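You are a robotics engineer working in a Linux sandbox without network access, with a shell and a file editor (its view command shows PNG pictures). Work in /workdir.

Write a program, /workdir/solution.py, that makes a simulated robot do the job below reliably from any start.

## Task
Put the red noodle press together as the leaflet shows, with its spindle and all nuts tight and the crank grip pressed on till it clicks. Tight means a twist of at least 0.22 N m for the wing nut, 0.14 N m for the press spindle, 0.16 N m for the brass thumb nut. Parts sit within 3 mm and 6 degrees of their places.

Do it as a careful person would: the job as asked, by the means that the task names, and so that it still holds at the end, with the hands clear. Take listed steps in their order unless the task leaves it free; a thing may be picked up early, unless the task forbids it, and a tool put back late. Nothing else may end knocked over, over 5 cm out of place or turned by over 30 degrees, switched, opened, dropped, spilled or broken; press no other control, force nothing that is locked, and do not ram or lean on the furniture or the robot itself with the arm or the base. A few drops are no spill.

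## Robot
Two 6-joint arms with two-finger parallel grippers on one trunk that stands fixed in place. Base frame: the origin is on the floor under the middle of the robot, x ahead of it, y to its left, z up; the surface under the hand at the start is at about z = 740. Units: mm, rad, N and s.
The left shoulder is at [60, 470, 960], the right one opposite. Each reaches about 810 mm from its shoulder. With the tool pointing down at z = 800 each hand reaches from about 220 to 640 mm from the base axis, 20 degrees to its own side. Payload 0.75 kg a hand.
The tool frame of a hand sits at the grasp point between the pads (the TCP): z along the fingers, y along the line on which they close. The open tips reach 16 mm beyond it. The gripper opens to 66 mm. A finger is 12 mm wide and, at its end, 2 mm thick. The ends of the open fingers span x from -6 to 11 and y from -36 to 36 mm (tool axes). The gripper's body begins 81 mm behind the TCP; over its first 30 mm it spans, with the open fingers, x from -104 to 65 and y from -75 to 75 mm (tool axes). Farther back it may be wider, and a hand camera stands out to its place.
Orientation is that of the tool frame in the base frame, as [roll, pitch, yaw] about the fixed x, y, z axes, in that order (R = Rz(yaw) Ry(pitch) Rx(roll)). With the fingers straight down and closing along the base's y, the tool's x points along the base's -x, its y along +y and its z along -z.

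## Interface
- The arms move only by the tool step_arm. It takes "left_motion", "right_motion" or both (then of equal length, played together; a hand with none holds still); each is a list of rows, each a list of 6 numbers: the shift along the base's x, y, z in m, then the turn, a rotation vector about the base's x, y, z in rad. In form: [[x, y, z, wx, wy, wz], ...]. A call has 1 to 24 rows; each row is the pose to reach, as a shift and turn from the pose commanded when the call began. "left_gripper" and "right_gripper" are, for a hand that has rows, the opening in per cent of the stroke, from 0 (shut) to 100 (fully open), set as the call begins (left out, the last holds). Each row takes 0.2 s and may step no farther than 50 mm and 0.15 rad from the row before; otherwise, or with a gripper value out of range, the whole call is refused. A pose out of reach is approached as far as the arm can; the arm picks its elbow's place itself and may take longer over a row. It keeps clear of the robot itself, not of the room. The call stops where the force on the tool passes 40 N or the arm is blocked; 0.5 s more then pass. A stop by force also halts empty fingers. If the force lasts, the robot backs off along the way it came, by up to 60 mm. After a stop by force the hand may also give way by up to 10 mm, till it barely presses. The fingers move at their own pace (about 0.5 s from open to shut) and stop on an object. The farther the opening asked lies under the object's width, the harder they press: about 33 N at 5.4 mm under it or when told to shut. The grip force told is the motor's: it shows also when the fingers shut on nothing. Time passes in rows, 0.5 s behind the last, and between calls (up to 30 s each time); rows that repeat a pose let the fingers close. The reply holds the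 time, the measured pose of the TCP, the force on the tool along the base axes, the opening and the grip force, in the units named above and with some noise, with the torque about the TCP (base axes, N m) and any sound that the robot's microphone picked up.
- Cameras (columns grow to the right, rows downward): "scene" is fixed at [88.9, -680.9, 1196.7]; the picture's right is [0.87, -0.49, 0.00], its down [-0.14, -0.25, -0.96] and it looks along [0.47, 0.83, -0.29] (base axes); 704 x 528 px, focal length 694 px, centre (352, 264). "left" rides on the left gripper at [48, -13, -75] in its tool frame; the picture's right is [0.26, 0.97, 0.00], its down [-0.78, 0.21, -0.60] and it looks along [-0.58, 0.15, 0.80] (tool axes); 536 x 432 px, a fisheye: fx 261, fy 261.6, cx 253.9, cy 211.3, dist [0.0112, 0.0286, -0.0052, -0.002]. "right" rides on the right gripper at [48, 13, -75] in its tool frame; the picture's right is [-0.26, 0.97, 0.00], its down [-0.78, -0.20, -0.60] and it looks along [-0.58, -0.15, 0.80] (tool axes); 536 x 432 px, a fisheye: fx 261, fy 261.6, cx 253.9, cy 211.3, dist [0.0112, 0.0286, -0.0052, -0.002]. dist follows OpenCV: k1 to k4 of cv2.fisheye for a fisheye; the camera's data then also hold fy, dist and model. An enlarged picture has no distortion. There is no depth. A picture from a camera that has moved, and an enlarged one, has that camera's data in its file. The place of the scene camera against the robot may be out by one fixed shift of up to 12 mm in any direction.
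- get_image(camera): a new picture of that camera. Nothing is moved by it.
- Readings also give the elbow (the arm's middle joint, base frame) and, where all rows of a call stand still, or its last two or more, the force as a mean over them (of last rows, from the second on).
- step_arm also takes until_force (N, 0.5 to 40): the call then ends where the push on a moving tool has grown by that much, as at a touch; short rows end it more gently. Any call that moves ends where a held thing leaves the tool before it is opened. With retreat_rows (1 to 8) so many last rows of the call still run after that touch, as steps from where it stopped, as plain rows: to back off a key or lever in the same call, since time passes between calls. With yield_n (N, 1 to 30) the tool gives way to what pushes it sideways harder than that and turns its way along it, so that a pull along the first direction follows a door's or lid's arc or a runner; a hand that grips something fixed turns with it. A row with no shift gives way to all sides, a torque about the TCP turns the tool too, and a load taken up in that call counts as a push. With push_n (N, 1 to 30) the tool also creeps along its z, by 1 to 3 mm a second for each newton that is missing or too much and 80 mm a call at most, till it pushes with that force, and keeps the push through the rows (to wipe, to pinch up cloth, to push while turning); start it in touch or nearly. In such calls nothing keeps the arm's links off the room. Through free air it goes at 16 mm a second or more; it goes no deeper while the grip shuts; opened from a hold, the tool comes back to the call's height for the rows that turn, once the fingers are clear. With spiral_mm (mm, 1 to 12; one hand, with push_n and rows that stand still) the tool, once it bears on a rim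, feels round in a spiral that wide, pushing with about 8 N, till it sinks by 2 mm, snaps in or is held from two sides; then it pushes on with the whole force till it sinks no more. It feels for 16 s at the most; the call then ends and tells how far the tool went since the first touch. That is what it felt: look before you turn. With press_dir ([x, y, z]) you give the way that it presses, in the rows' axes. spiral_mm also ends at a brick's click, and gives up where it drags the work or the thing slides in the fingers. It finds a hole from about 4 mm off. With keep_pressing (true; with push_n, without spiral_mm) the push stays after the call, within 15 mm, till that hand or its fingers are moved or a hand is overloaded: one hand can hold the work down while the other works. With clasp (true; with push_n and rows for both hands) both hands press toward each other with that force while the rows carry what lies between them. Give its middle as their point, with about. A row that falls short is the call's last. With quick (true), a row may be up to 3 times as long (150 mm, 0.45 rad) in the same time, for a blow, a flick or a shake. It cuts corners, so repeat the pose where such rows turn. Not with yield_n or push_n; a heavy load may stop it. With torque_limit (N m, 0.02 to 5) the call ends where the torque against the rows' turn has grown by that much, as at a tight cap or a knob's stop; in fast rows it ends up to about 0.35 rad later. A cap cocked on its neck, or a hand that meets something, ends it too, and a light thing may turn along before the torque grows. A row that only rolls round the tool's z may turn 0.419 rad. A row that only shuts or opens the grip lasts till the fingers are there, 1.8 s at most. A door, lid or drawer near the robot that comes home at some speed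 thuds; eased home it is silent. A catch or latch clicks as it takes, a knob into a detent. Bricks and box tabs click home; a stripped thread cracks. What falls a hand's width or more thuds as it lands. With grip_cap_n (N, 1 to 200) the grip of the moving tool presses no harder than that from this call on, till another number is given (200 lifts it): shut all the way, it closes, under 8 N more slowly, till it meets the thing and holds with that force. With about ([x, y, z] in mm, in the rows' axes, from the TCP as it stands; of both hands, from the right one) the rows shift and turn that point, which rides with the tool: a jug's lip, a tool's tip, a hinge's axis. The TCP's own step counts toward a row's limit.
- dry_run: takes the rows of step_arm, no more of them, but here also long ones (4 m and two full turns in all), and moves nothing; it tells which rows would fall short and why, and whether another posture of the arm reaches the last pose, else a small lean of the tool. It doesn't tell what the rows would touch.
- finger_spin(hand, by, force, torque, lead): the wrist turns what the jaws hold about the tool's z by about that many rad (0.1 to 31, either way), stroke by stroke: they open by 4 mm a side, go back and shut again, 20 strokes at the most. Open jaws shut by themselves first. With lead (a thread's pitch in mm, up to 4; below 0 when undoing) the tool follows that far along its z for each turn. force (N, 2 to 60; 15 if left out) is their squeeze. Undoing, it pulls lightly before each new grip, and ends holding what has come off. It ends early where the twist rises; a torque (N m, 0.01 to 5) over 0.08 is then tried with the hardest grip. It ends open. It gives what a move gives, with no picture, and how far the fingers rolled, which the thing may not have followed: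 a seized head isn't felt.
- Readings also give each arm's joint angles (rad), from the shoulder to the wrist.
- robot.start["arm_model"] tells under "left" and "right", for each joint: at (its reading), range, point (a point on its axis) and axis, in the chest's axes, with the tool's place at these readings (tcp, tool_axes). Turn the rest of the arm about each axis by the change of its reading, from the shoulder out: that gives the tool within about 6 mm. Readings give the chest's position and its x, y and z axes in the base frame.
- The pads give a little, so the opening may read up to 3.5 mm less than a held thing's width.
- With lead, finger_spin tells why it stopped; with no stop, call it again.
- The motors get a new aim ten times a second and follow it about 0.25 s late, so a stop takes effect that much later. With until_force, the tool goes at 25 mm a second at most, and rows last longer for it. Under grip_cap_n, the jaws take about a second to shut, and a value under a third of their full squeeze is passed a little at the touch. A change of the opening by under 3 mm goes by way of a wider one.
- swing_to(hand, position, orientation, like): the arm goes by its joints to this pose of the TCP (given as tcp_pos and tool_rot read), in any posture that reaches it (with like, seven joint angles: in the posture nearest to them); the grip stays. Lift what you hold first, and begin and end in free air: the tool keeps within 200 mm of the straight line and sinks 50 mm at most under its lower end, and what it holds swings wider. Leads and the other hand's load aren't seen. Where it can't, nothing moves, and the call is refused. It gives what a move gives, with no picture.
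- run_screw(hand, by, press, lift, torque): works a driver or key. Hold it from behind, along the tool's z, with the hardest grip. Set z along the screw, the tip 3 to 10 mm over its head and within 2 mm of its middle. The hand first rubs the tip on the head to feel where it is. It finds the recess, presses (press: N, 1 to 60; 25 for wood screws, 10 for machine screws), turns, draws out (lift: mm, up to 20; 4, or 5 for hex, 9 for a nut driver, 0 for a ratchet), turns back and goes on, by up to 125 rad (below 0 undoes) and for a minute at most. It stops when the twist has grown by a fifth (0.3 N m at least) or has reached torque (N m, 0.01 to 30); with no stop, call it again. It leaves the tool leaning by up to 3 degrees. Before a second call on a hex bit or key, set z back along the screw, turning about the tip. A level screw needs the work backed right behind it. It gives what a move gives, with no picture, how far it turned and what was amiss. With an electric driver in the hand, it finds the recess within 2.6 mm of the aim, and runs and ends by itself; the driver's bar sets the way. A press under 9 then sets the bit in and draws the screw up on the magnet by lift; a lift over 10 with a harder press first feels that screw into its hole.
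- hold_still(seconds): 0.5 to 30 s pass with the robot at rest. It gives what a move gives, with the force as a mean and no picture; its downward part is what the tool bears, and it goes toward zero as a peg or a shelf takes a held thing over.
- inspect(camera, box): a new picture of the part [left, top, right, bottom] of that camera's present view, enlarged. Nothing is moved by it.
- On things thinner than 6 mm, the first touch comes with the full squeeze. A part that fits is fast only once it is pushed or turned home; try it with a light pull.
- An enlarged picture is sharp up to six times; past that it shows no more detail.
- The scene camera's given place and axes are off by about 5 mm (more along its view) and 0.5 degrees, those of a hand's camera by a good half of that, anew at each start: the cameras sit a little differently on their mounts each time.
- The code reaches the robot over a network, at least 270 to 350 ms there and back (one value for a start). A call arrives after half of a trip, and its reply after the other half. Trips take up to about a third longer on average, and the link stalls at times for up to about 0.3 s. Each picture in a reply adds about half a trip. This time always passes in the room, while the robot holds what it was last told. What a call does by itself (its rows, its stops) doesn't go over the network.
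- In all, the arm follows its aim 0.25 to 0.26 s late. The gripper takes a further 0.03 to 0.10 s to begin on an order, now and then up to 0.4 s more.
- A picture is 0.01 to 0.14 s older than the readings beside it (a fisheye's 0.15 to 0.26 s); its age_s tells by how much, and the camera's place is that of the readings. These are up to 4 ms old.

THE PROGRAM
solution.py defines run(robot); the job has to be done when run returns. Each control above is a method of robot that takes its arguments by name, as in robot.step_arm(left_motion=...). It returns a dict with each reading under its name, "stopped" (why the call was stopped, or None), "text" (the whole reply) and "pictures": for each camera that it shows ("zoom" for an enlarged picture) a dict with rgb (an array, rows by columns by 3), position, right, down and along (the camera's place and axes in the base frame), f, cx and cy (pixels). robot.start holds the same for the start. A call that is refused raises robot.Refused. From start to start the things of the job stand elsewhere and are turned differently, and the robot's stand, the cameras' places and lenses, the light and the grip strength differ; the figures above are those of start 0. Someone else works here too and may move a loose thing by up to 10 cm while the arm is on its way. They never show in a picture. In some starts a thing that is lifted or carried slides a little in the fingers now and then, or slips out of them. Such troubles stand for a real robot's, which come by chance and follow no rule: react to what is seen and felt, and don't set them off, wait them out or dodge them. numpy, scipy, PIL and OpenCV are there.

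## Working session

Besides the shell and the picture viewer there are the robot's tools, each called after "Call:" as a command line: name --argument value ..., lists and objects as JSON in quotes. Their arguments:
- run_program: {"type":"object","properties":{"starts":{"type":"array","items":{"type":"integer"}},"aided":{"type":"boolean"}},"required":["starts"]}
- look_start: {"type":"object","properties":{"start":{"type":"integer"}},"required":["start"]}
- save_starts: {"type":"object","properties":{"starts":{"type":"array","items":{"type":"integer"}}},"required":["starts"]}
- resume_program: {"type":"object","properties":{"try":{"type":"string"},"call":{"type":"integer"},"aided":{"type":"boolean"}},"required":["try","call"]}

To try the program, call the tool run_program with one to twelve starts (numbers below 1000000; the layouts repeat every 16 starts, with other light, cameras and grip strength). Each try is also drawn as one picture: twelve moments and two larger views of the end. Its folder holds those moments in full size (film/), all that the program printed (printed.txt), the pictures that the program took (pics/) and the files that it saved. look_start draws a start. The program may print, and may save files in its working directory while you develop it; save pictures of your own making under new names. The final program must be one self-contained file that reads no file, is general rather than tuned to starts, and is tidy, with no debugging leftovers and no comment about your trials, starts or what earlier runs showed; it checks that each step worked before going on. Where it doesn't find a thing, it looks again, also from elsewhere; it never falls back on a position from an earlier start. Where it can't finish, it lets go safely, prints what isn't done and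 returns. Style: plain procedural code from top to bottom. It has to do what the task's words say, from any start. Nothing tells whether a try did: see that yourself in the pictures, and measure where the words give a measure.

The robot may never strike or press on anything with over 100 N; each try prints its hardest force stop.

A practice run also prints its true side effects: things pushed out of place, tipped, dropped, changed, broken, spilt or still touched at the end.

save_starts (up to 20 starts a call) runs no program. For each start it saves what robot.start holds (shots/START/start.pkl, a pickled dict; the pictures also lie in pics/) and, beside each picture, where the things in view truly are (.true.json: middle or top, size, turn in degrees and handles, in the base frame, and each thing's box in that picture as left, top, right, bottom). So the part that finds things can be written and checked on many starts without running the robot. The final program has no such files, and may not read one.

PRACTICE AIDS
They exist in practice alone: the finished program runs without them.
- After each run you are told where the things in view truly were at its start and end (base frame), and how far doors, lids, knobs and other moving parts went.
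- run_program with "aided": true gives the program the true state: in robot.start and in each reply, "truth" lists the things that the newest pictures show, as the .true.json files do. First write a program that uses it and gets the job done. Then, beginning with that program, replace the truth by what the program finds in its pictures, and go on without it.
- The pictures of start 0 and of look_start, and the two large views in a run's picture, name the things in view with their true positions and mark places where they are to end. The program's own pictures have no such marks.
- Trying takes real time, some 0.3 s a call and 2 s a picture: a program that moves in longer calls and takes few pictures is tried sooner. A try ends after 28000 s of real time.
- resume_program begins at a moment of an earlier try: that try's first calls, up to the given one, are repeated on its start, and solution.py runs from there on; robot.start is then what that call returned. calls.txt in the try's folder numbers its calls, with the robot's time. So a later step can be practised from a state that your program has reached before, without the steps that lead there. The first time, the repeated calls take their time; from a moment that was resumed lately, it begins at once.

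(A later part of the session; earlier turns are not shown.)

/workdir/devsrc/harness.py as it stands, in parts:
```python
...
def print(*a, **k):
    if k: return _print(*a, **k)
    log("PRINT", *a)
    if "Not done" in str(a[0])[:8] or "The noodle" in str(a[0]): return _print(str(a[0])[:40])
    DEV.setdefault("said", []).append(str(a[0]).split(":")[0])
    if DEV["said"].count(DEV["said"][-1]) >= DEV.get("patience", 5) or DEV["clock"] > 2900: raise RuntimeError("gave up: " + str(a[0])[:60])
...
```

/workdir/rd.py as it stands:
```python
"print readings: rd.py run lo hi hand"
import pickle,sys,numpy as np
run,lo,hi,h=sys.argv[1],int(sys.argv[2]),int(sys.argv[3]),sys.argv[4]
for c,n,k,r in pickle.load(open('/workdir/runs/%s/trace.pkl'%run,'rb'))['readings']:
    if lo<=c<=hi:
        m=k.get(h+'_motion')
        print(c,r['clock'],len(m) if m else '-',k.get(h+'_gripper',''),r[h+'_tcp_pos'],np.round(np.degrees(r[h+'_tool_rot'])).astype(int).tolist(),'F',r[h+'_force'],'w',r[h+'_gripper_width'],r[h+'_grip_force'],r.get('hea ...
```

Call:
run_program --starts '[128,129,130,132,133,135,136,138,139,140,141,143]'

```text
start 128: the program ran to its end; ended at 1841 s after 851 calls; force stops 0; side effects: none; picture: runs/030_start128/film.png
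truly, at the start (base frame, mm): blue catch sieve middle [325.0, 10.0, 748.0], turned -79.0 degrees; brass noodle die middle [335.0, 213.0, 754.0], turned -142.0 degrees; orange sealing ring middle [622.0, 35.0, 743.0], turned -49.0 degrees; steel dough barrel middle [520.0, 233.0, 777.0], turned -99.0 degrees; white piston middle [522.0, 313.0, 757.0], turned 45.0 degrees; red cross head middle [341.0, 312.0, 750.0], turned 2.0 degrees; black hand wheel middle [558.0, -96.0, 755.0], turned 12.0 degrees; wing nut middle [432.0, 132.0, 751.0], turned 20.0 degrees; wing nut middle [448.0, -55.0, 751.0], turned -21.0 degrees; press spindle middle [451.0, -118.0, 811.0], turned -90.0 degrees; brass thumb nut middle [410.0, 203.0, 750.0], turned 5.0 degrees; wooden crank grip middle [269.0, 251.0, 758.0], turned 124.0 degrees; green cracker tub middle [331.0, -227.0, 774.0], turned -101.0 degrees; blue cracker tub middle [426.0, -227.0, 774.0], turned -83.0 degrees; red cracker tub middle [331.0, -315.0, 774.0], turned -110.0 degrees; yellow cracker tub middle [426.0, -315.0, 774.0], turned -92.0 degrees
truly, at the end (base frame, mm): blue catch sieve middle [485.0, 76.0, 756.0], turned -90.0 degrees; brass noodle die middle [512.0, 77.0, 820.0], turned 18.0 degrees; orange sealing ring middle [512.0, 77.0, 825.0], turned -85.0 degrees; steel dough barrel middle [512.0, 77.0, 866.0], turned -109.0 degrees; white piston middle [512.0, 76.0, 901.0], turned -65.0 degrees; red cross head middle [511.0, 76.0, 950.0], turned -90.0 degrees; black hand wheel middle [511.0, 76.0, 1033.0], turned 107.0 degrees; wing nut middle [511.0, 19.0, 967.0], turned -30.0 degrees; wing nut middle [511.0, 135.0, 967.0], turned -30.0 degrees; press spindle middle [511.0, 76.0, 987.0], turned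 -72.0 degrees; brass thumb nut middle [511.0, 76.0, 1050.0], turned 155.0 degrees; wooden crank grip middle [499.0, 115.0, 1047.0], turned -117.0 degrees; brown carton left bottom flap middle [324.0, -460.0, 748.0], turned to 0.0 degrees (shut 90.0, open 0.0); brown carton front bottom flap middle [320.0, -495.0, 742.0], turned to 0.0 degrees (shut 90.0, open 0.0); red cracker tub middle [331.0, -315.0, 774.0], turned -110.0 degrees; brown carton left wall middle [406.0, -460.0, 748.0], turned to 2.0 degrees (shut 90.0, open 0.0)
truly, parts that move: brown carton left bottom flap turns from 90 (shut) to 0 (open) degrees: 0 at the start, 0 to 0 on the way, 0 at the end; brown carton front bottom flap turns from 90 (shut) to 0 (open) degrees: 0 at the start, 0 to 0 on the way, 0 at the end; brown carton left wall turns from 90 (shut) to 0 (open) degrees: 2 at the start, 2 to 2 on the way, 2 at the end
The noodle press is put together.

start 129: the program ran to its end; ended at 3096 s after 1225 calls; force stops 0; side effects: none; picture: runs/030_start129/film.png
truly, at the start (base frame, mm): blue catch sieve middle [335.0, -55.0, 749.0], turned -3.0 degrees; brass noodle die middle [425.0, 70.0, 754.0], turned 25.0 degrees; orange sealing ring middle [249.0, 127.0, 743.0], turned -136.0 degrees; steel dough barrel middle [550.0, 162.0, 777.0], turned 57.0 degrees; white piston middle [621.0, 53.0, 757.0], turned -17.0 degrees; red cross head middle [335.0, 204.0, 750.0], turned 1.0 degrees; black hand wheel middle [577.0, -208.0, 755.0], turned -122.0 degrees; wing nut middle [310.0, -156.0, 751.0], turned -51.0 degrees; wing nut middle [335.0, 51.0, 751.0], turned 131.0 degrees; press spindle middle [451.0, -218.0, 811.0], turned -90.0 degrees;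 brass thumb nut middle [409.0, -108.0, 750.0], turned 55.0 degrees; wooden crank grip middle [624.0, 136.0, 758.0], turned 84.0 degrees; green cracker tub middle [331.0, -327.0, 774.0], turned -101.0 degrees; blue cracker tub middle [426.0, -327.0, 774.0], turned -83.0 degrees; red cracker tub middle [331.0, -415.0, 774.0], turned -110.0 degrees; purple cracker tub middle [521.0, -327.0, 774.0], turned -65.0 degrees
truly, at the end (base frame, mm): blue catch sieve middle [485.0, -22.0, 756.0], turned -89.0 degrees; brass noodle die middle [512.0, -23.0, 820.0], turned 5.0 degrees; orange sealing ring middle [512.0, -22.0, 825.0], turned 104.0 degrees; steel dough barrel middle [511.0, -23.0, 866.0], turned 36.0 degrees; white piston middle [511.0, -24.0, 901.0], turned 31.0 degrees; red cross head middle [512.0, -24.0, 950.0], turned 90.0 degrees; black hand wheel middle [511.0, -24.0, 1033.0], turned -47.0 degrees; wing nut middle [511.0, -81.0, 967.0], turned -142.0 degrees; wing nut middle [511.0, 35.0, 967.0], turned 124.0 degrees; press spindle middle [512.0, -24.0, 987.0], turned -137.0 degrees; brass thumb nut middle [512.0, -24.0, 1050.0], turned 164.0 degrees; wooden crank grip middle [497.0, -48.0, 1045.0], turned -43.0 degrees; red cracker tub middle [331.0, -415.0, 774.0], turned -110.0 degrees; green cracker tub middle [331.0, -327.0, 774.0], turned -101.0 degrees; yellow cracker tub middle [426.0, -415.0, 774.0], turned -92.0 degrees; brown carton left bottom flap middle [324.0, -560.0, 748.0], turned to 0.0 degrees (shut 90.0, open 0.0)
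truly, parts that move: brown carton left bottom flap turns from 90 (shut) to 0 (open) degrees: 0 at the start, 0 to 0 on the way, 0 at the end; brown carton left top flap turns from 90 (shut) to 0 (open) degrees: 0 at the start, 0 to 0 on the way, 0 at the end
^^^^^^^^^^^^^^^^^^^^^^^^^^^^^^^^^^^^^
RuntimeError: gave up: crank grip: the crank grip isn't found

start 130: the program ran to its end; ended at 2052 s after 948 calls; force stops 0; side effects: none; picture: runs/030_start130/film.png
truly, at the start (base frame, mm): blue catch sieve middle [359.0, -6.0, 748.0], turned -80.0 degrees; brass noodle die middle [313.0, 191.0, 754.0], turned -10.0 degrees; orange sealing ring middle [383.0, 97.0, 743.0], turned 42.0 degrees; steel dough barrel middle [602.0, 260.0, 777.0], turned -154.0 degrees; white piston middle [453.0, 250.0, 757.0], turned -32.0 degrees; red cross head middle [329.0, 283.0, 750.0], turned -2.0 degrees; black hand wheel middle [541.0, -111.0, 755.0], turned 162.0 degrees; wing nut middle [318.0, -130.0, 751.0], turned 100.0 degrees; wing nut middle [642.0, 40.0, 751.0], turned 51.0 degrees; press spindle middle [451.0, -118.0, 811.0], turned -90.0 degrees; brass thumb nut middle [593.0, 186.0, 750.0], turned -60.0 degrees; wooden crank grip middle [457.0, -49.0, 758.0], turned 103.0 degrees; green cracker tub middle [331.0, -227.0, 774.0], turned -101.0 degrees; blue cracker tub middle [426.0, -227.0, 774.0], turned -83.0 degrees; red cracker tub middle [331.0, -315.0, 774.0], turned -110.0 degrees; yellow cracker tub middle [426.0, -315.0, 774.0], turned -92.0 degrees
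truly, at the end (base frame, mm): blue catch sieve middle [485.0, 76.0, 756.0], turned -90.0 degrees; brass noodle die middle [512.0, 76.0, 820.0], turned -82.0 degrees; orange sealing ring middle [512.0, 76.0, 825.0], turned 1.0 degrees; steel dough barrel middle [512.0, 77.0, 866.0], turned -165.0 degrees; white piston middle [512.0, 76.0, 901.0], turned -133.0 degrees; red cross head middle [512.0, 76.0, 950.0], turned -90.0 degrees; black hand wheel middle [512.0, 76.0, 1033.0], turned 116.0 degrees; wing nut middle [511.0, 135.0, 967.0], turned 140.0 degrees; wing nut middle [511.0, 19.0, 967.0], turned 67.0 degrees; press spindle middle [512.0, 76.0, 987.0], turned -62.0 degrees; brass thumb nut middle [512.0, 76.0, 1050.0], turned 29.0 degrees; wooden crank grip middle [494.0, 112.0, 1047.0], turned 79.0 degrees; brown carton left bottom flap middle [324.0, -460.0, 748.0], turned to 0.0 degrees (shut 90.0, open 0.0); brown carton front bottom flap middle [320.0, -495.0, 742.0], turned to 0.0 degrees (shut 90.0, open 0.0); red cracker tub middle [331.0, -315.0, 774.0], turned -110.0 degrees; brown carton left wall middle [406.0, -460.0, 748.0], turned to 2.0 degrees (shut 90.0, open 0.0)
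truly, parts that move: brown carton left bottom flap turns from 90 (shut) to 0 (open) degrees: 0 at the start, 0 to 0 on the way, 0 at the end; brown carton front bottom flap turns from 90 (shut) to 0 (open) degrees: 0 at the start, 0 to 0 on the way, 0 at the end; brown carton left wall turns from 90 (shut) to 0 (open) degrees: 2 at the start, 2 to 2 on the way, 2 at the end
The noodle press is put together.

start 132: the program ran to its end; ended at 471 s after 219 calls; force stops 0; side effects: none; picture: runs/030_start132/film.png
truly, at the start (base frame, mm): blue catch sieve middle [305.0, 82.0, 748.0], turned 17.0 degrees; brass noodle die middle [642.0, 143.0, 754.0], turned 156.0 degrees; orange sealing ring middle [410.0, 54.0, 743.0], turned 30.0 degrees; steel dough barrel middle [587.0, 230.0, 777.0], turned 95.0 degrees; white piston middle [493.0, 176.0, 757.0], turned 33.0 degrees; red cross head middle [455.0, 259.0, 750.0], turned 7.0 degrees; black hand wheel middle [613.0, -159.0, 755.0], turned 117.0 degrees; wing nut middle [375.0, -127.0, 751.0], turned -96.0 degrees; wing nut middle [488.0, -94.0, 751.0], turned -84.0 degrees; press spindle middle [501.0, -168.0, 811.0], turned -90.0 degrees; brass thumb nut middle [423.0, -54.0, 750.0], turned 53.0 degrees; wooden crank grip middle [399.0, -195.0, 758.0], turned -68.0 degrees; green cracker tub middle [381.0, -277.0, 774.0], turned -101.0 degrees; blue cracker tub middle [476.0, -277.0, 774.0], turned -83.0 degrees; red cracker tub middle [381.0, -365.0, 774.0], turned -110.0 degrees
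truly, at the end (base frame, mm): blue catch sieve middle [535.0, 25.0, 756.0], turned -90.0 degrees; brass noodle die middle [669.0, 92.0, 754.0], turned 151.0 degrees; orange sealing ring middle [410.0, 54.0, 743.0], turned 30.0 degrees; steel dough barrel middle [321.0, -23.0, 777.0], turned 55.0 degrees; white piston middle [493.0, 176.0, 757.0], turned 33.0 degrees; red cross head middle [455.0, 259.0, 750.0], turned 7.0 degrees; black hand wheel middle [613.0, -159.0, 755.0], turned 117.0 degrees; wing nut middle [375.0, -127.0, 751.0], turned -96.0 degrees; wing nut middle [488.0, -94.0, 751.0], turned -84.0 degrees; press spindle middle [501.0, -168.0, 811.0], turned -90.0 degrees; brass thumb nut middle [423.0, -54.0, 750.0], turned 53.0 degrees; wooden crank grip middle [399.0, -195.0, 758.0], turned -68.0 degrees; press leaflet middle [838.0, -76.0, 873.0], turned -81.0 degrees; red cracker tub middle [381.0, -365.0, 774.0], turned -110.0 degrees; brown carton left bottom flap middle [374.0, -510.0, 748.0], turned to 0.0 degrees (shut 90.0, open 0.0); brown carton front bottom flap middle [370.0, -545.0, 742.0], turned to 0.0 degrees (shut 90.0, open 0.0)
truly, parts that move: brown carton left bottom flap turns from 90 (shut) to 0 (open) degrees: 0 at the start, 0 to 0 on the way, 0 at the end; brown carton front bottom flap turns from 90 (shut) to 0 (open) degrees: 0 at the start, 0 to 0 on the way, 0 at the end
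^^^^^^^^^^^^^^^^^^^^^^^^^^^^^^^^^
RuntimeError: gave up: die: the left hand stays 6 mm off its goal

start 133: the program ran to its end; ended at 1994 s after 937 calls; force stops 0; side effects: none; picture: runs/030_start133/film.png
truly, at the start (base frame, mm): blue catch sieve middle [343.0, 90.0, 748.0], turned -16.0 degrees; brass noodle die middle [318.0, 219.0, 754.0], turned 157.0 degrees; orange sealing ring middle [640.0, 144.0, 743.0], turned -172.0 degrees; steel dough barrel middle [490.0, 242.0, 777.0], turned 75.0 degrees; white piston middle [395.0, 201.0, 757.0], turned -179.0 degrees; red cross head middle [350.0, 305.0, 750.0], turned 1.0 degrees; black hand wheel middle [622.0, -61.0, 755.0], turned 30.0 degrees; wing nut middle [361.0, -31.0, 751.0], turned 151.0 degrees; wing nut middle [439.0, 95.0, 751.0], turned 160.0 degrees; press spindle middle [451.0, -118.0, 811.0], turned -90.0 degrees; brass thumb nut middle [633.0, 78.0, 750.0], turned -107.0 degrees; wooden crank grip middle [450.0, -56.0, 758.0], turned 18.0 degrees; green cracker tub middle [331.0, -227.0, 774.0], turned -101.0 degrees; blue cracker tub middle [426.0, -227.0, 774.0], turned -83.0 degrees; red cracker tub middle [331.0, -315.0, 774.0], turned -110.0 degrees; yellow cracker tub middle [426.0, -315.0, 774.0], turned -92.0 degrees
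truly, at the end (base frame, mm): blue catch sieve middle [485.0, 76.0, 756.0], turned -90.0 degrees; brass noodle die middle [512.0, 77.0, 820.0], turned 86.0 degrees; orange sealing ring middle [512.0, 77.0, 825.0], turned -111.0 degrees; steel dough barrel middle [512.0, 77.0, 866.0], turned 45.0 degrees; white piston middle [513.0, 76.0, 901.0], turned -148.0 degrees; red cross head middle [512.0, 76.0, 950.0], turned -90.0 degrees; black hand wheel middle [512.0, 77.0, 1033.0], turned -49.0 degrees; wing nut middle [511.0, 19.0, 967.0], turned 132.0 degrees; wing nut middle [511.0, 135.0, 967.0], turned 156.0 degrees; press spindle middle [512.0, 76.0, 987.0], turned -52.0 degrees; brass thumb nut middle [512.0, 76.0, 1050.0], turned -55.0 degrees; wooden crank grip middle [538.0, 46.0, 1047.0], turned 88.0 degrees; brown carton left bottom flap middle [324.0, -460.0, 748.0], turned to 0.0 degrees (shut 90.0, open 0.0); brown carton front bottom flap middle [320.0, -495.0, 742.0], turned to 0.0 degrees (shut 90.0, open 0.0); red cracker tub middle [331.0, -315.0, 774.0], turned -110.0 degrees; brown carton left wall middle [406.0, -460.0, 748.0], turned to 2.0 degrees (shut 90.0, open 0.0)
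truly, parts that move: brown carton left bottom flap turns from 90 (shut) to 0 (open) degrees: 0 at the start, 0 to 0 on the way, 0 at the end; brown carton front bottom flap turns from 90 (shut) to 0 (open) degrees: 0 at the start, 0 to 0 on the way, 0 at the end; brown carton left wall turns from 90 (shut) to 0 (open) degrees: 2 at the start, 2 to 2 on the way, 2 at the end
The noodle press is put together.

start 135: the program ran to its end; ended at 2003 s after 928 calls; force stops 0; side effects: none; picture: runs/030_start135/film.png
truly, at the start (base frame, mm): blue catch sieve middle [308.0, 15.0, 748.0], turned 15.0 degrees; brass noodle die middle [412.0, -33.0, 754.0], turned -111.0 degrees; orange sealing ring middle [455.0, 210.0, 743.0], turned -80.0 degrees; steel dough barrel middle [587.0, 229.0, 777.0], turned 49.0 degrees; white piston middle [466.0, 295.0, 757.0], turned -134.0 degrees; red cross head middle [306.0, 257.0, 750.0], turned 122.0 degrees; black hand wheel middle [544.0, -118.0, 755.0], turned 68.0 degrees; wing nut middle [377.0, -129.0, 751.0], turned -79.0 degrees; wing nut middle [397.0, 121.0, 751.0], turned -48.0 degrees; press spindle middle [451.0, -118.0, 811.0], turned -90.0 degrees; brass thumb nut middle [611.0, 68.0, 750.0], turned 41.0 degrees; wooden crank grip middle [306.0, 161.0, 758.0], turned -85.0 degrees; green cracker tub middle [331.0, -227.0, 774.0], turned -101.0 degrees; blue cracker tub middle [426.0, -227.0, 774.0], turned -83.0 degrees; red cracker tub middle [331.0, -315.0, 774.0], turned -110.0 degrees; yellow cracker tub middle [426.0, -315.0, 774.0], turned -92.0 degrees
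truly, at the end (base frame, mm): blue catch sieve middle [485.0, 76.0, 756.0], turned -91.0 degrees; brass noodle die middle [512.0, 77.0, 820.0], turned -111.0 degrees; orange sealing ring middle [512.0, 76.0, 825.0], turned -90.0 degrees; steel dough barrel middle [512.0, 76.0, 866.0], turned 100.0 degrees; white piston middle [512.0, 76.0, 901.0], turned 117.0 degrees; red cross head middle [512.0, 77.0, 950.0], turned -90.0 degrees; black hand wheel middle [512.0, 77.0, 1033.0], turned 27.0 degrees; wing nut middle [511.0, 135.0, 967.0], turned -148.0 degrees; wing nut middle [511.0, 19.0, 967.0], turned -5.0 degrees; press spindle middle [512.0, 77.0, 987.0], turned -61.0 degrees; brass thumb nut middle [512.0, 77.0, 1050.0], turned 47.0 degrees; wooden crank grip middle [548.0, 96.0, 1047.0], turned 1.0 degrees; brown carton left bottom flap middle [324.0, -460.0, 748.0], turned to 0.0 degrees (shut 90.0, open 0.0); brown carton front bottom flap middle [320.0, -495.0, 742.0], turned to 0.0 degrees (shut 90.0, open 0.0); red cracker tub middle [331.0, -315.0, 774.0], turned -110.0 degrees; brown carton left wall middle [406.0, -460.0, 748.0], turned to 2.0 degrees (shut 90.0, open 0.0)
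truly, parts that move: brown carton left bottom flap turns from 90 (shut) to 0 (open) degrees: 0 at the start, 0 to 0 on the way, 0 at the end; brown carton front bottom flap turns from 90 (shut) to 0 (open) degrees: 0 at the start, 0 to 0 on the way, 0 at the end; brown carton left wall turns from 90 (shut) to 0 (open) degrees: 2 at the start, 2 to 2 on the way, 2 at the end
The noodle press is put together.

start 136: the program ran to its end; ended at 1407 s after 589 calls; force stops 0; side effects: none; picture: runs/030_start136/film.png
truly, at the start (base frame, mm): blue catch sieve middle [303.0, 156.0, 749.0], turned 9.0 degrees; brass noodle die middle [308.0, 284.0, 754.0], turned 88.0 degrees; orange sealing ring middle [402.0, 171.0, 743.0], turned -64.0 degrees; steel dough barrel middle [597.0, 312.0, 777.0], turned -160.0 degrees; white piston middle [619.0, 424.0, 757.0], turned 126.0 degrees; red cross head middle [359.0, 362.0, 750.0], turned -12.0 degrees; black hand wheel middle [591.0, -20.0, 755.0], turned -172.0 degrees; wing nut middle [596.0, 165.0, 751.0], turned -99.0 degrees; wing nut middle [385.0, 261.0, 751.0], turned -132.0 degrees; press spindle middle [451.0, -18.0, 811.0], turned -90.0 degrees; brass thumb nut middle [370.0, 26.0, 750.0], turned -54.0 degrees; wooden crank grip middle [380.0, -34.0, 758.0], turned 65.0 degrees; green cracker tub middle [331.0, -127.0, 774.0], turned -101.0 degrees; blue cracker tub middle [426.0, -127.0, 774.0], turned -83.0 degrees; red cracker tub middle [331.0, -215.0, 774.0], turned -110.0 degrees; yellow cracker tub middle [426.0, -215.0, 774.0], turned -92.0 degrees
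truly, at the end (base frame, mm): blue catch sieve middle [485.0, 176.0, 756.0], turned -90.0 degrees; brass noodle die middle [512.0, 177.0, 820.0], turned -11.0 degrees; orange sealing ring middle [512.0, 176.0, 825.0], turned 14.0 degrees; steel dough barrel middle [512.0, 177.0, 866.0], turned 25.0 degrees; white piston middle [512.0, 178.0, 901.0], turned 76.0 degrees; red cross head middle [511.0, 176.0, 950.0], turned -90.0 degrees; black hand wheel middle [591.0, -20.0, 755.0], turned -172.0 degrees; wing nut middle [619.0, 211.0, 748.0], turned -109.0 degrees; wing nut middle [511.0, 235.0, 967.0], turned 39.0 degrees; press spindle middle [452.0, -19.0, 811.0], turned -87.0 degrees; brass thumb nut middle [370.0, 26.0, 750.0], turned -54.0 degrees; wooden crank grip middle [380.0, -34.0, 758.0], turned 65.0 degrees; blue cracker tub middle [426.0, -127.0, 774.0], turned -83.0 degrees; green cracker tub middle [331.0, -127.0, 774.0], turned -101.0 degrees; purple cracker tub middle [521.0, -127.0, 774.0], turned -65.0 degrees; yellow cracker tub middle [426.0, -215.0, 774.0], turned -92.0 degrees
truly, parts that move: brown carton back bottom flap turns from 90 (shut) to 0 (open) degrees: 0 at the start, 0 to 0 on the way, 0 at the end; brown carton front bottom flap turns from 90 (shut) to 0 (open) degrees: 0 at the start, 0 to 0 on the way, 0 at the end; brown carton left bottom flap turns from 90 (shut) to 0 (open) degrees: 0 at the start, 0 to 0 on the way, 0 at the end; brown carton back wall turns from 90 (shut) to 0 (open) degrees: 178 at the start, 178 to 178 on the way, 178 at the end
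^^^^^^^^^^^^^^^^^^^^^^^^^^^^^^^^^^^^^^^
RuntimeError: gave up: wing nut 2: the wing nut isn't found

start 138: the program ran to its end; ended at 2032 s after 952 calls; force stops 0; side effects: none; picture: runs/030_start138/film.png
truly, at the start (base frame, mm): blue catch sieve middle [394.0, 77.0, 748.0], turned 116.0 degrees; brass noodle die middle [404.0, 188.0, 754.0], turned -74.0 degrees; orange sealing ring middle [631.0, 79.0, 743.0], turned -8.0 degrees; steel dough barrel middle [586.0, 230.0, 777.0], turned -75.0 degrees; white piston middle [496.0, 285.0, 757.0], turned -160.0 degrees; red cross head middle [354.0, 294.0, 750.0], turned -3.0 degrees; black hand wheel middle [623.0, -85.0, 755.0], turned -112.0 degrees; wing nut middle [272.0, -84.0, 751.0], turned -99.0 degrees; wing nut middle [386.0, -139.0, 751.0], turned -60.0 degrees; press spindle middle [451.0, -118.0, 811.0], turned -90.0 degrees; brass thumb nut middle [386.0, -38.0, 750.0], turned -53.0 degrees; wooden crank grip middle [327.0, 169.0, 758.0], turned 132.0 degrees; green cracker tub middle [331.0, -227.0, 774.0], turned -101.0 degrees; blue cracker tub middle [426.0, -227.0, 774.0], turned -83.0 degrees; red cracker tub middle [331.0, -315.0, 774.0], turned -110.0 degrees; yellow cracker tub middle [426.0, -315.0, 774.0], turned -92.0 degrees
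truly, at the end (base frame, mm): blue catch sieve middle [485.0, 76.0, 756.0], turned -90.0 degrees; brass noodle die middle [511.0, 77.0, 820.0], turned 79.0 degrees; orange sealing ring middle [512.0, 77.0, 825.0], turned 53.0 degrees; steel dough barrel middle [512.0, 77.0, 866.0], turned 7.0 degrees; white piston middle [513.0, 77.0, 901.0], turned 91.0 degrees; red cross head middle [511.0, 76.0, 950.0], turned -90.0 degrees; black hand wheel middle [511.0, 77.0, 1033.0], turned -48.0 degrees; wing nut middle [511.0, 19.0, 967.0], turned -98.0 degrees; wing nut middle [511.0, 135.0, 967.0], turned -128.0 degrees; press spindle middle [511.0, 76.0, 987.0], turned -48.0 degrees; brass thumb nut middle [511.0, 76.0, 1050.0], turned -48.0 degrees; wooden crank grip middle [538.0, 46.0, 1047.0], turned 73.0 degrees; brown carton left bottom flap middle [324.0, -460.0, 748.0], turned to 0.0 degrees (shut 90.0, open 0.0); brown carton front bottom flap middle [320.0, -495.0, 742.0], turned to 0.0 degrees (shut 90.0, open 0.0); red cracker tub middle [331.0, -315.0, 774.0], turned -110.0 degrees; brown carton left wall middle [406.0, -460.0, 748.0], turned to 2.0 degrees (shut 90.0, open 0.0)
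truly, parts that move: brown carton left bottom flap turns from 90 (shut) to 0 (open) degrees: 0 at the start, 0 to 0 on the way, 0 at the end; brown carton front bottom flap turns from 90 (shut) to 0 (open) degrees: 0 at the start, 0 to 0 on the way, 0 at the end; brown carton left wall turns from 90 (shut) to 0 (open) degrees: 2 at the start, 2 to 2 on the way, 2 at the end
The noodle press is put together.

start 139: the program ran to its end; ended at 2033 s after 970 calls; force stops 0; side effects: none; picture: runs/030_start139/film.png
truly, at the start (base frame, mm): blue catch sieve middle [324.0, -4.0, 748.0], turned -173.0 degrees; brass noodle die middle [284.0, 147.0, 754.0], turned -98.0 degrees; orange sealing ring middle [376.0, 175.0, 743.0], turned -63.0 degrees; steel dough barrel middle [612.0, 273.0, 777.0], turned 130.0 degrees; white piston middle [628.0, 143.0, 757.0], turned 167.0 degrees; red cross head middle [344.0, 292.0, 750.0], turned 3.0 degrees; black hand wheel middle [548.0, -103.0, 755.0], turned -62.0 degrees; wing nut middle [286.0, -140.0, 751.0], turned -116.0 degrees; wing nut middle [380.0, 101.0, 751.0], turned -149.0 degrees; press spindle middle [451.0, -118.0, 811.0], turned -90.0 degrees; brass thumb nut middle [620.0, 5.0, 750.0], turned 140.0 degrees; wooden crank grip middle [415.0, 29.0, 758.0], turned 177.0 degrees; green cracker tub middle [331.0, -227.0, 774.0], turned -101.0 degrees; blue cracker tub middle [426.0, -227.0, 774.0], turned -83.0 degrees; red cracker tub middle [331.0, -315.0, 774.0], turned -110.0 degrees; yellow cracker tub middle [426.0, -315.0, 774.0], turned -92.0 degrees
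truly, at the end (base frame, mm): blue catch sieve middle [485.0, 76.0, 756.0], turned -90.0 degrees; brass noodle die middle [512.0, 77.0, 820.0], turned 73.0 degrees; orange sealing ring middle [512.0, 77.0, 825.0], turned -133.0 degrees; steel dough barrel middle [512.0, 76.0, 866.0], turned 101.0 degrees; white piston middle [511.0, 76.0, 901.0], turned -133.0 degrees; red cross head middle [511.0, 76.0, 950.0], turned 90.0 degrees; black hand wheel middle [511.0, 76.0, 1033.0], turned 118.0 degrees; wing nut middle [511.0, 135.0, 967.0], turned -46.0 degrees; wing nut middle [511.0, 19.0, 967.0], turned 141.0 degrees; press spindle middle [511.0, 76.0, 987.0], turned -62.0 degrees; brass thumb nut middle [511.0, 76.0, 1050.0], turned 73.0 degrees; wooden crank grip middle [492.0, 112.0, 1047.0], turned 133.0 degrees; brown carton left bottom flap middle [324.0, -460.0, 748.0], turned to 0.0 degrees (shut 90.0, open 0.0); brown carton front bottom flap middle [320.0, -495.0, 742.0], turned to 0.0 degrees (shut 90.0, open 0.0); red cracker tub middle [331.0, -315.0, 774.0], turned -110.0 degrees; brown carton left wall middle [406.0, -460.0, 748.0], turned to 2.0 degrees (shut 90.0, open 0.0)
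truly, parts that move: brown carton left bottom flap turns from 90 (shut) to 0 (open) degrees: 0 at the start, 0 to 0 on the way, 0 at the end; brown carton front bottom flap turns from 90 (shut) to 0 (open) degrees: 0 at the start, 0 to 0 on the way, 0 at the end; brown carton left wall turns from 90 (shut) to 0 (open) degrees: 2 at the start, 2 to 2 on the way, 2 at the end
The noodle press is put together.

start 140: the program ran to its end; ended at 1542 s after 637 calls; force stops 0; side effects: none; picture: runs/030_start140/film.png
truly, at the start (base frame, mm): blue catch sieve middle [248.0, 252.0, 749.0], turned 7.0 degrees; brass noodle die middle [358.0, 285.0, 754.0], turned -175.0 degrees; orange sealing ring middle [557.0, 167.0, 743.0], turned -164.0 degrees; steel dough barrel middle [569.0, 312.0, 777.0], turned -137.0 degrees; white piston middle [410.0, 381.0, 757.0], turned 95.0 degrees; red cross head middle [316.0, 442.0, 750.0], turned 0.0 degrees; black hand wheel middle [525.0, 53.0, 755.0], turned -96.0 degrees; wing nut middle [320.0, 68.0, 751.0], turned 18.0 degrees; wing nut middle [267.0, 121.0, 751.0], turned 136.0 degrees; press spindle middle [401.0, 32.0, 811.0], turned -90.0 degrees; brass thumb nut middle [360.0, 205.0, 750.0], turned 174.0 degrees; wooden crank grip middle [346.0, 372.0, 758.0], turned -100.0 degrees; green cracker tub middle [281.0, -77.0, 774.0], turned -101.0 degrees; blue cracker tub middle [376.0, -77.0, 774.0], turned -83.0 degrees; red cracker tub middle [281.0, -165.0, 774.0], turned -110.0 degrees; yellow cracker tub middle [376.0, -165.0, 774.0], turned -92.0 degrees
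truly, at the end (base frame, mm): blue catch sieve middle [435.0, 225.0, 756.0], turned -90.0 degrees; brass noodle die middle [461.0, 226.0, 820.0], turned 106.0 degrees; orange sealing ring middle [462.0, 227.0, 825.0], turned 117.0 degrees; steel dough barrel middle [462.0, 226.0, 866.0], turned -47.0 degrees; white piston middle [463.0, 226.0, 901.0], turned 115.0 degrees; red cross head middle [461.0, 226.0, 950.0], turned -90.0 degrees; black hand wheel middle [461.0, 226.0, 1033.0], turned -112.0 degrees; wing nut middle [461.0, 285.0, 967.0], turned -157.0 degrees; wing nut middle [461.0, 169.0, 967.0], turned -82.0 degrees; press spindle middle [461.0, 226.0, 987.0], turned -26.0 degrees; brass thumb nut middle [461.0, 226.0, 1050.0], turned 92.0 degrees; wooden crank grip middle [446.0, 189.0, 1047.0], turned 176.0 degrees; brown carton back bottom flap middle [270.0, -495.0, 751.0], turned to 0.0 degrees (shut 90.0, open 0.0); brown carton back wall middle [356.0, -495.0, 751.0], turned to 178.0 degrees (shut 90.0, open 0.0); brown carton front bottom flap middle [270.0, -345.0, 742.0], turned to 0.0 degrees (shut 90.0, open 0.0); brown carton left bottom flap middle [274.0, -310.0, 748.0], turned to 0.0 degrees (shut 90.0, open 0.0)
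truly, parts that move: brown carton back bottom flap turns from 90 (shut) to 0 (open) degrees: 0 at the start, 0 to 0 on the way, 0 at the end; brown carton back wall turns from 90 (shut) to 0 (open) degrees: 178 at the start, 178 to 178 on the way, 178 at the end; brown carton front bottom flap turns from 90 (shut) to 0 (open) degrees: 0 at the start, 0 to 0 on the way, 0 at the end; brown carton back top flap turns from 90 (shut) to 0 (open) degrees: 0 at the start, 0 to 0 on the way, 0 at the end; brown carton left bottom flap turns from 90 (shut) to 0 (open) degrees: 0 at the start, 0 to 0 on the way, 0 at the end
The noodle press is put together.

start 141: the program ran to its end; ended at 1728 s after 803 calls; force stops 0; side effects: none; picture: runs/030_start141/film.png
truly, at the start (base frame, mm): blue catch sieve middle [306.0, 75.0, 748.0], turned -137.0 degrees; brass noodle die middle [311.0, 215.0, 754.0], turned -70.0 degrees; orange sealing ring middle [422.0, 181.0, 743.0], turned 98.0 degrees; steel dough barrel middle [513.0, 221.0, 777.0], turned -16.0 degrees; white piston middle [622.0, 108.0, 757.0], turned 156.0 degrees; red cross head middle [368.0, 285.0, 750.0], turned -2.0 degrees; black hand wheel middle [584.0, -94.0, 755.0], turned -108.0 degrees; wing nut middle [371.0, -121.0, 751.0], turned 68.0 degrees; wing nut middle [408.0, 71.0, 751.0], turned -96.0 degrees; press spindle middle [451.0, -118.0, 811.0], turned -90.0 degrees; brass thumb nut middle [281.0, -32.0, 750.0], turned -24.0 degrees; wooden crank grip middle [565.0, 304.0, 758.0], turned 45.0 degrees; green cracker tub middle [331.0, -227.0, 774.0], turned -101.0 degrees; blue cracker tub middle [426.0, -227.0, 774.0], turned -83.0 degrees; red cracker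 tub middle [331.0, -315.0, 774.0], turned -110.0 degrees; yellow cracker tub middle [426.0, -315.0, 774.0], turned -92.0 degrees
truly, at the end (base frame, mm): blue catch sieve middle [485.0, 76.0, 756.0], turned -90.0 degrees; brass noodle die middle [511.0, 76.0, 820.0], turned -140.0 degrees; orange sealing ring middle [512.0, 76.0, 825.0], turned 58.0 degrees; steel dough barrel middle [512.0, 76.0, 866.0], turned -27.0 degrees; white piston middle [512.0, 76.0, 901.0], turned -134.0 degrees; red cross head middle [512.0, 76.0, 950.0], turned -90.0 degrees; black hand wheel middle [512.0, 76.0, 1033.0], turned -65.0 degrees; wing nut middle [511.0, 19.0, 967.0], turned 132.0 degrees; wing nut middle [511.0, 135.0, 967.0], turned 156.0 degrees; press spindle middle [512.0, 76.0, 987.0], turned -62.0 degrees; brass thumb nut middle [512.0, 76.0, 1050.0], turned 113.0 degrees; wooden crank grip middle [529.0, 39.0, 1047.0], turned -37.0 degrees; brown carton left bottom flap middle [324.0, -460.0, 748.0], turned to 0.0 degrees (shut 90.0, open 0.0); brown carton front bottom flap middle [320.0, -495.0, 742.0], turned to 0.0 degrees (shut 90.0, open 0.0); red cracker tub middle [331.0, -315.0, 774.0], turned -110.0 degrees; brown carton left wall middle [406.0, -460.0, 748.0], turned to 2.0 degrees (shut 90.0, open 0.0)
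truly, parts that move: brown carton left bottom flap turns from 90 (shut) to 0 (open) degrees: 0 at the start, 0 to 0 on the way, 0 at the end; brown carton front bottom flap turns from 90 (shut) to 0 (open) degrees: 0 at the start, 0 to 0 on the way, 0 at the end; brown carton left wall turns from 90 (shut) to 0 (open) degrees: 2 at the start, 2 to 2 on the way, 2 at the end
The noodle press is put together.

start 143: the program ran to its end; ended at 2006 s after 832 calls; force stops 0; side effects: none; picture: runs/030_start143/film.png
truly, at the start (base frame, mm): blue catch sieve middle [389.0, 189.0, 748.0], turned -94.0 degrees; brass noodle die middle [350.0, 383.0, 754.0], turned 54.0 degrees; orange sealing ring middle [567.0, 395.0, 743.0], turned -163.0 degrees; steel dough barrel middle [621.0, 177.0, 777.0], turned 7.0 degrees; white piston middle [466.0, 340.0, 757.0], turned -42.0 degrees; red cross head middle [635.0, 305.0, 750.0], turned 89.0 degrees; black hand wheel middle [583.0, 44.0, 755.0], turned 147.0 degrees; wing nut middle [313.0, 79.0, 751.0], turned 80.0 degrees; wing nut middle [560.0, -47.0, 751.0], turned 164.0 degrees; press spindle middle [451.0, -18.0, 811.0], turned -90.0 degrees; brass thumb nut middle [411.0, 111.0, 750.0], turned -172.0 degrees; wooden crank grip middle [286.0, 166.0, 758.0], turned -164.0 degrees; green cracker tub middle [331.0, -127.0, 774.0], turned -101.0 degrees; blue cracker tub middle [426.0, -127.0, 774.0], turned -83.0 degrees; red cracker tub middle [331.0, -215.0, 774.0], turned -110.0 degrees; yellow cracker tub middle [426.0, -215.0, 774.0], turned -92.0 degrees
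truly, at the end (base frame, mm): blue catch sieve middle [485.0, 176.0, 756.0], turned -90.0 degrees; brass noodle die middle [512.0, 177.0, 820.0], turned -56.0 degrees; orange sealing ring middle [512.0, 177.0, 825.0], turned 147.0 degrees; steel dough barrel middle [513.0, 177.0, 866.0], turned 91.0 degrees; white piston middle [513.0, 176.0, 901.0], turned -31.0 degrees; red cross head middle [511.0, 176.0, 950.0], turned 90.0 degrees; wing nut middle [511.0, 235.0, 967.0], turned 144.0 degrees; press spindle middle [511.0, 176.0, 987.0], turned -81.0 degrees; brass thumb nut middle [511.0, 176.0, 1050.0], turned 157.0 degrees; wooden crank grip middle [514.0, 136.0, 1047.0], turned 132.0 degrees; brown carton back bottom flap middle [320.0, -545.0, 751.0], turned to 0.0 degrees (shut 90.0, open 0.0); brown carton front bottom flap middle [320.0, -395.0, 742.0], turned to 0.0 degrees (shut 90.0, open 0.0); brown carton left bottom flap middle [324.0, -360.0, 748.0], turned to 0.0 degrees (shut 90.0, open 0.0); brown carton back wall middle [406.0, -545.0, 751.0], turned to 178.0 degrees (shut 90.0, open 0.0); brown carton middle [406.0, -395.0, 742.0], turned -90.0 degrees; brown carton left wall middle [406.0, -360.0, 748.0], turned to 2.0 degrees (shut 90.0, open 0.0)
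truly, parts that move: brown carton back bottom flap turns from 90 (shut) to 0 (open) degrees: 0 at the start, 0 to 0 on the way, 0 at the end; brown carton front bottom flap turns from 90 (shut) to 0 (open) degrees: 0 at the start, 0 to 0 on the way, 0 at the end; brown carton left bottom flap turns from 90 (shut) to 0 (open) degrees: 0 at the start, 0 to 0 on the way, 0 at the end; brown carton back wall turns from 90 (shut) to 0 (open) degrees: 178 at the start, 178 to 178 on the way, 178 at the end; brown carton left wall turns from 90 (shut) to 0 (open) degrees: 2 at the start, 2 to 2 on the way, 2 at the end
The noodle press is put together.
```

```bash
cd /workdir; cat summ.sh ev.sh; ./summ.sh 030 | cut -c1-200
```

```text
#!/bin/bash
# ./summ.sh 025  -> one block per start: setbacks, stops, last saved part
for d in /workdir/runs/$1_*; do echo "## $(basename $d) last: $(grep '== saved' $d/log.txt | tail -1 | awk '{print $5,$8,$2}') $(grep END $d/log.txt | cut -c1-26)"; grep -E "PRINT|STOPPED|Error" $d/log.txt | sed 's/stopped in row//; s/; the commanded.*//' | cut -c1-${2:-130} | head -${3:-9}; done
#!/bin/bash
# ev.sh RUN_start lo hi : main events
grep -v "fit in\|examine\|settle\|lower\|set_grip\|turn \|sight_on_thread\|feel_round\|look_closer\|== saved\|stroke_ranges" runs/$1/log.txt | grep "^ *[0-9][0-9]* *[0-9.][0-9.]* " | awk -v lo=$2 -v hi=$3 '$1>=lo && $1<=hi' | sed 's/\.[0-9] / /; s/ \[0.0, 0.0, -\?[0-9.]*\]//g; s/\.[0-9]\([],]\)/\1/g; s/, /,/g' | cut -c1-${4:-130}
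## 030_start128 last: crankgrip 847 1828.5  851 1840.7 END cpu 183.23
 851 1840.7 PRINT The noodle press is put together.
## 030_start129 last: thumbnut 840 1769.9     t = time.process_time(
 607 1256.6 PRINT spindle: the right hand stays 5 mm off its goal
 870 1821.3 PRINT crank grip: the crank grip isn't seen in its seat
1004 2283.4 PRINT crank grip: the crank grip isn't found
1109 2680.5 PRINT crank grip: the crank grip isn't found
1225 3095.6 PRINT crank grip: the crank grip isn't found
    if DEV["said"].count(DEV["said"][-1]) >= DEV.get("patience", 5) or DEV["clock"] > 2900: raise RuntimeError("gave up: " + str(a
RuntimeError: gave up: crank grip: the crank grip isn't found
## 030_start130 last: crankgrip 944 2038.9  948 2051.7 END cpu 207.32
 948 2051.7 PRINT The noodle press is put together.
## 030_start132 last: sieve 72 169.8     t = time.process_time(
  74  175.8 PRINT die: the die was no longer where it had been
 117  263.1 PRINT die: the left hand stays 5 mm off its goal
 151  332.0 PRINT die: the left hand stays 6 mm off its goal
 185  401.6 PRINT die: the left hand stays 5 mm off its goal
 219  470.9 PRINT die: the left hand stays 6 mm off its goal
    if DEV["said"].count(DEV["said"][-1]) >= DEV.get("patience", 5) or DEV["clock"] > 2900: raise RuntimeError("gave up: " + str(a
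RuntimeError: gave up: die: the left hand stays 6 mm off its goal
## 030_start133 last: crankgrip 933 1980.2  937 1993.5 END cpu 196.98
  52  135.7 PRINT sieve: the left hand stays 9 mm off its goal
 225  487.4 PRINT cross head: the cross head doesn't go into its seat
 937 1993.5 PRINT The noodle press is put together.
## 030_start135 last: crankgrip 923 1985.1  928 2003.2 END cpu 206.32
 928 2003.2 PRINT The noodle press is put together.
## 030_start136 last: wingnut1 354 769.6     t = time.process_time(
  80  175.3 PRINT die: the die has shifted in the fingers
  81  175.3 PRINT die: the die isn't seen in the fingers
  82  175.3 PRINT die: the die isn't seen in the fingers
  83  182.8 STOPPED  1 (left hand): the held thing left the tool
  83  182.8 PRINT die: the left hand was stopped:  1 (left hand): the held thing left the tool
 186  403.1 PRINT barrel: the barrel sits askew in the fingers
 400  896.8 PRINT wing nut 2: the spindle sits askew in the fingers
 426  956.9 STOPPED  8 (left hand): the held thing left the tool
 426  956.9 PRINT wing nut 2: the left hand was stopped:  8 (left hand): the held thing left the tool
## 030_start138 last: crankgrip 948 2018.3  952 2031.4 END cpu 220.31
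 249  554.5 PRINT cross head: the cross head was no longer where it had been
 952 2031.4 PRINT The noodle press is put together.
## 030_start139 last: crankgrip 965 2015.2  970 2032.7 END cpu 207.06
 536 1093.2 PRINT spindle: the fingers closed to 0 mm on the wheel
 723 1528.8 STOPPED  9 (left hand): the held thing left the tool
 723 1528.8 PRINT wheel: the left hand was stopped:  9 (left hand): the held thing left the tool
 970 2032.7 PRINT The noodle press is put together.
## 030_start140 last: crankgrip 634 1525.8  637 1541.8 END cpu 177.88
 637 1541.8 PRINT The noodle press is put together.
## 030_start141 last: crankgrip 799 1715.5  803 1728.0 END cpu 154.87
 803 1728.0 PRINT The noodle press is put together.
## 030_start143 last: crankgrip 827 1989.2  832 2005.4 END cpu 336.18
 115  270.9 PRINT barrel: the barrel was no longer where it had been
 832 2005.4 PRINT The noodle press is put together.
```

```bash
cd /workdir; ./ev.sh 030_start129 840 900 150 | head -50; python3 rd.py 030_start129 852 872 left 2>/dev/null | cut -c1-170 | head -30;  python3 rd.py 030_start129 852 872 right 2>/dev/null | cut -c1-170 | head -30
```

```text
 840 1769   sight_seated thumb nut True [-0,-0,0] lean 0.1 yaw -55.3 
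 840 1769 TAKE crank grip cost 1.5 right z[-0,0,-0] at [354,-82,740] to [484,-58,1028] [-0,-0,-168] True
 870 1821   sight_seated crank grip False [4,-2,-9] lean 0.3 yaw -30.5 
 870 1821 PRINT crank grip: the crank grip isn't seen in its seat
 872 1824   sight_seated crank grip False [4,-2,-9] lean 0.3 yaw -30.5 
 875 1833   sight_seated crank grip False [4,-2,-9] lean 0.3 yaw -30.5 
852 1797.8 -  [268.8, 480.3, 1089.1] [177, 16, -180] F [0.0, -0.1, 0.0] w 25.1 0.1  
854 1801.0 -  [268.8, 480.3, 1089.1] [177, 16, -180] F [1.3, 0.1, -0.2] w 25.1 0.1  
855 1802.0 -  [268.8, 480.3, 1089.1] [177, 16, -180] F [-0.5, 0.4, 0.3] w 25.1 0.0  
856 1803.2 -  [268.8, 480.3, 1089.1] [177, 16, -180] F [-0.3, -1.2, -0.2] w 25.1 0.1  
857 1804.2 -  [268.8, 480.3, 1089.1] [177, 16, -180] F [-1.2, 0.3, 0.0] w 25.1 0.0  
858 1805.2 -  [268.8, 480.3, 1089.1] [177, 16, -180] F [-0.1, 0.7, -0.2] w 25.1 0.2  
859 1806.2 -  [268.8, 480.3, 1089.1] [177, 16, -180] F [-0.3, -0.7, 0.4] w 25.1 0.0  
860 1808.1 -  [268.8, 480.3, 1089.1] [177, 16, -180] F [-0.3, 0.2, -0.8] w 25.1 0.1  
861 1809.9 -  [268.8, 480.3, 1089.1] [177, 16, -180] F [-0.1, -0.7, -0.2] w 25.1 0.1  
862 1811.2 -  [268.8, 480.3, 1089.1] [177, 16, -180] F [-0.4, -0.9, 0.0] w 25.1 0.1  
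863 1812.4 -  [268.8, 480.3, 1089.1] [177, 16, -180] F [0.1, 0.0, 0.2] w 25.1 0.1  
864 1813.8 -  [268.8, 480.3, 1089.1] [177, 16, -180] F [0.8, 1.0, -0.3] w 25.1 0.0  
865 1815.0 -  [268.8, 480.3, 1089.1] [177, 16, -180] F [0.7, -0.2, -0.2] w 25.1 0.1  
866 1816.4 -  [268.8, 480.3, 1089.1] [177, 16, -180] F [0.2, -0.3, 0.3] w 25.1 0.0  
867 1817.6 -  [268.8, 480.3, 1089.1] [177, 16, -180] F [0.3, -0.1, -0.1] w 25.1 0.1  
868 1818.9 -  [268.8, 480.3, 1089.1] [177, 16, -180] F [-0.2, -0.9, 0.6] w 25.1 0.1  
869 1821.3 -  [268.8, 480.3, 1089.1] [177, 16, -180] F [-0.1, -0.1, 0.1] w 25.1 0.1  
871 1824.2 -  [268.8, 480.3, 1089.1] [177, 16, -180] F [0.6, 0.1, -0.2] w 25.1 0.1  
852 1797.8 9  [475.1, -52.1, 1098.1] [179, 43, -139] F [-6.3, -6.7, -4.9] w 15.2 31.9  
854 1801.0 4  [477.5, -52.1, 1087.9] [179, 44, -138] F [7.4, 8.2, 2.6] w 15.2 32.0  
855 1802.0 1  [477.5, -52.3, 1083.0] [179, 44, -138] F [6.8, 7.7, 2.6] w 15.2 32.0  
856 1803.2 1  [477.9, -53.3, 1082.2] [180, 44, -138] F [7.4, 6.9, 1.7] w 15.2 31.9  
857 1804.2 1  [476.0, -51.8, 1082.2] [180, 44, -137] F [7.4, 6.8, 2.3] w 15.2 32.0  
858 1805.2 1  [475.9, -51.8, 1082.2] [179, 44, -138] F [-2.3, -1.6, -1.5] w 15.2 31.7  
859 1806.2 1  [477.3, -53.1, 1082.1] [179, 44, -138] F [-6.7, -6.1, -2.5] w 15.2 32.1  
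860 1808.1 5  [478.2, -52.7, 1072.1] [179, 44, -138] F [0.8, 1.6, 3.3] w 15.2 31.8  
861 1809.9 5  [478.3, -52.8, 1059.3] [179, 44, -138] F [0.8, 2.0, 3.1] w 15.2 31.8  
862 1811.2 2  [478.9, -52.7, 1058.5] [179, 45, -138] F [0.8, 0.7, 6.5] w 15.2 31.9  
863 1812.4 2  [479.0, -52.8, 1058.2] [179, 44, -138] F [0.2, 1.7, 9.7] w 15.2 31.5  
864 1813.8 2  [479.0, -53.0, 1058.1] [179, 45, -138] F [-0.2, 1.6, 15.6] w 15.2 32.1  
865 1815.0 2  [479.3, -52.8, 1057.8] [179, 45, -138] F [1.1, 2.3, 19.3] w 15.2 31.7  
866 1816.4 2  [479.4, -52.8, 1057.6] [179, 44, -138] F [-1.3, -0.7, 19.9] w 15.2 32.1  
867 1817.6 2 37.878787878787875 [480.4, -53.2, 1049.8] [179, 44, -138] F [-4.1, -3.6, -1.9] w 25.1 0.1  
868 1818.9 2 37.878787878787875 [481.0, -53.5, 1049.1] [179, 43, -138] F [-4.5, -3.7, 0.2] w 25.1 0.1  
869 1821.3 8  [459.5, -71.8, 1098.1] [179, 44, -139] F [4.5, 4.5, 0.1] w 25.1 0.0  
871 1824.2 3 100.0 [441.0, -94.1, 1086.0] [179, 43, -146] F [5.8, 5.5, 1.5] w 66.1 0.2  
```

```bash
cd /workdir; ./ev.sh 030_start132 70 152 170 | head -60
```

```text
  72  169   sight_seated sieve True [-0,-2,0] lean 0.1 yaw 0.6 
  72  169 TAKE die cost 4.3 left z[0,-0,-0] at [645,148,740] to [565,31,806] True
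  74  175 PRINT die: the die was no longer where it had been
  93  207   find_again die [672,98,740]
  93  207 TAKE barrel cost 3.0 left z[0,-0,-1] at [589,234,740] to [326,-21,740] False
 109  246 TAKE die cost 3.2 left z[0,-0,-0] at [672,98,740] to [565,31,806] True
 117  263 PRINT die: the left hand stays 5 mm off its goal
 144  318   find_again die [672,98,740]
 144  318 TAKE die cost 3.3 left z[0,-0,-0] at [672,98,740] to [565,31,806] True
 151  332 PRINT die: the left hand stays 6 mm off its goal
```

```bash
cd /workdir; python3 rd.py 030_start132 108 119 left | cut -c1-170; python3 - <<'EOF'
exec(open('/workdir/dev.py').read())
run='runs/030_start132'
R={c:r for c,n,k,r in pickle.load(open(run+'/trace.pkl','rb'))['readings']}
for c in range(109,118):
    if c in R and 'left_joint angles' in R[c]: print(c,np.round(R[c]['left_joint angles'],2))
EOF
ls runs/030_start129/fits | tail -150 | head -20; ls runs/030_start129/fits | grep -E "^0?8[4-7]" ; ls runs/030_start132/fits | grep -E "^0?11"
```

```text
108 244.1 2 92.42424242424242 [320.9, -27.7, 799.8] [178, 10, 118] F [1.0, -0.9, 1.2] w 60.5 0.1  
109 246.6 8  [318.9, -22.3, 860.5] [178, 10, 119] F [0.9, 0.7, -3.0] w 60.5 0.0  
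110 253.0 24 93.93939393939394 [563.2, 202.9, 804.7] [178, 61, 125] F [-5.3, 1.3, 2.5] w 64.5 0.1  
111 255.0 6 93.93939393939394 [630.9, 120.5, 807.4] [177, 62, 125] F [-7.6, 4.1, 3.7] w 64.5 0.0  
113 257.8 5  [647.5, 101.5, 782.3] [177, 61, 125] F [-7.9, 3.6, 3.2] w 64.5 0.1  
114 259.4 4  [654.1, 96.2, 774.9] [177, 62, 125] F [-6.2, 4.1, 6.0] w 64.5 0.0  
115 260.8 2  [657.5, 94.3, 772.0] [176, 62, 125] F [-11.1, 8.6, 8.2] w 64.5 0.0  
116 261.9 1  [658.9, 94.6, 771.4] [176, 62, 125] F [-11.1, 9.7, 8.4] w 64.5 0.0  
117 263.1 1  [658.5, 94.9, 770.3] [178, 62, 126] F [0.5, 2.4, 4.6] w 64.0 0.1  
118 265.4 7  [628.8, 121.3, 797.8] [177, 61, 125] F [7.8, -4.5, -5.9] w 64.5 0.1  
119 269.8 17 100.0 [561.0, 170.5, 945.5] [177, 22, 146] F [-9.3, 6.1, -1.4] w 64.5 0.1  
109 [ 1.1   0.69  0.    1.22 -0.06  1.06  0.07]
110 [ 0.31  0.72  0.    1.8   2.13  0.63 -2.57]
111 [ 0.43  0.92  0.    1.33  1.89  0.43 -2.18]
113 [ 0.45  1.05  0.    1.16  1.8   0.4  -2.08]
114 [ 0.46  1.1   0.    1.09  1.79  0.39 -2.06]
115 [ 0.46  1.12  0.    1.06  1.77  0.39 -2.04]
116 [ 0.45  1.12  0.    1.05  1.76  0.39 -2.02]
117 [ 0.45  1.13  0.    1.05  1.74  0.39 -2.  ]
0746_281.jpg
0749_282.jpg
0752_283.jpg
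0755_284.jpg
0758_285.jpg
0761_286.jpg
0764_287.jpg
0767_288.jpg
0770_289.jpg
0774_290.jpg
0777_291.jpg
0788_292.jpg
0799_293.jpg
0810_294.jpg
0821_295.jpg
0832_296.jpg
0838_297.jpg
0840_298.jpg
0840_299.jpg
0840_300.jpg
0840_298.jpg
0840_299.jpg
0840_300.jpg
0842_301.jpg
0853_302.jpg
0853_303.jpg
0853_304.jpg
0870_305.jpg
0870_306.jpg
0870_307.jpg
0870_308.jpg
0872_309.jpg
0872_310.jpg
0872_311.jpg
0872_312.jpg
0875_313.jpg
0875_314.jpg
0875_315.jpg
0875_316.jpg
0112_053.jpg
```

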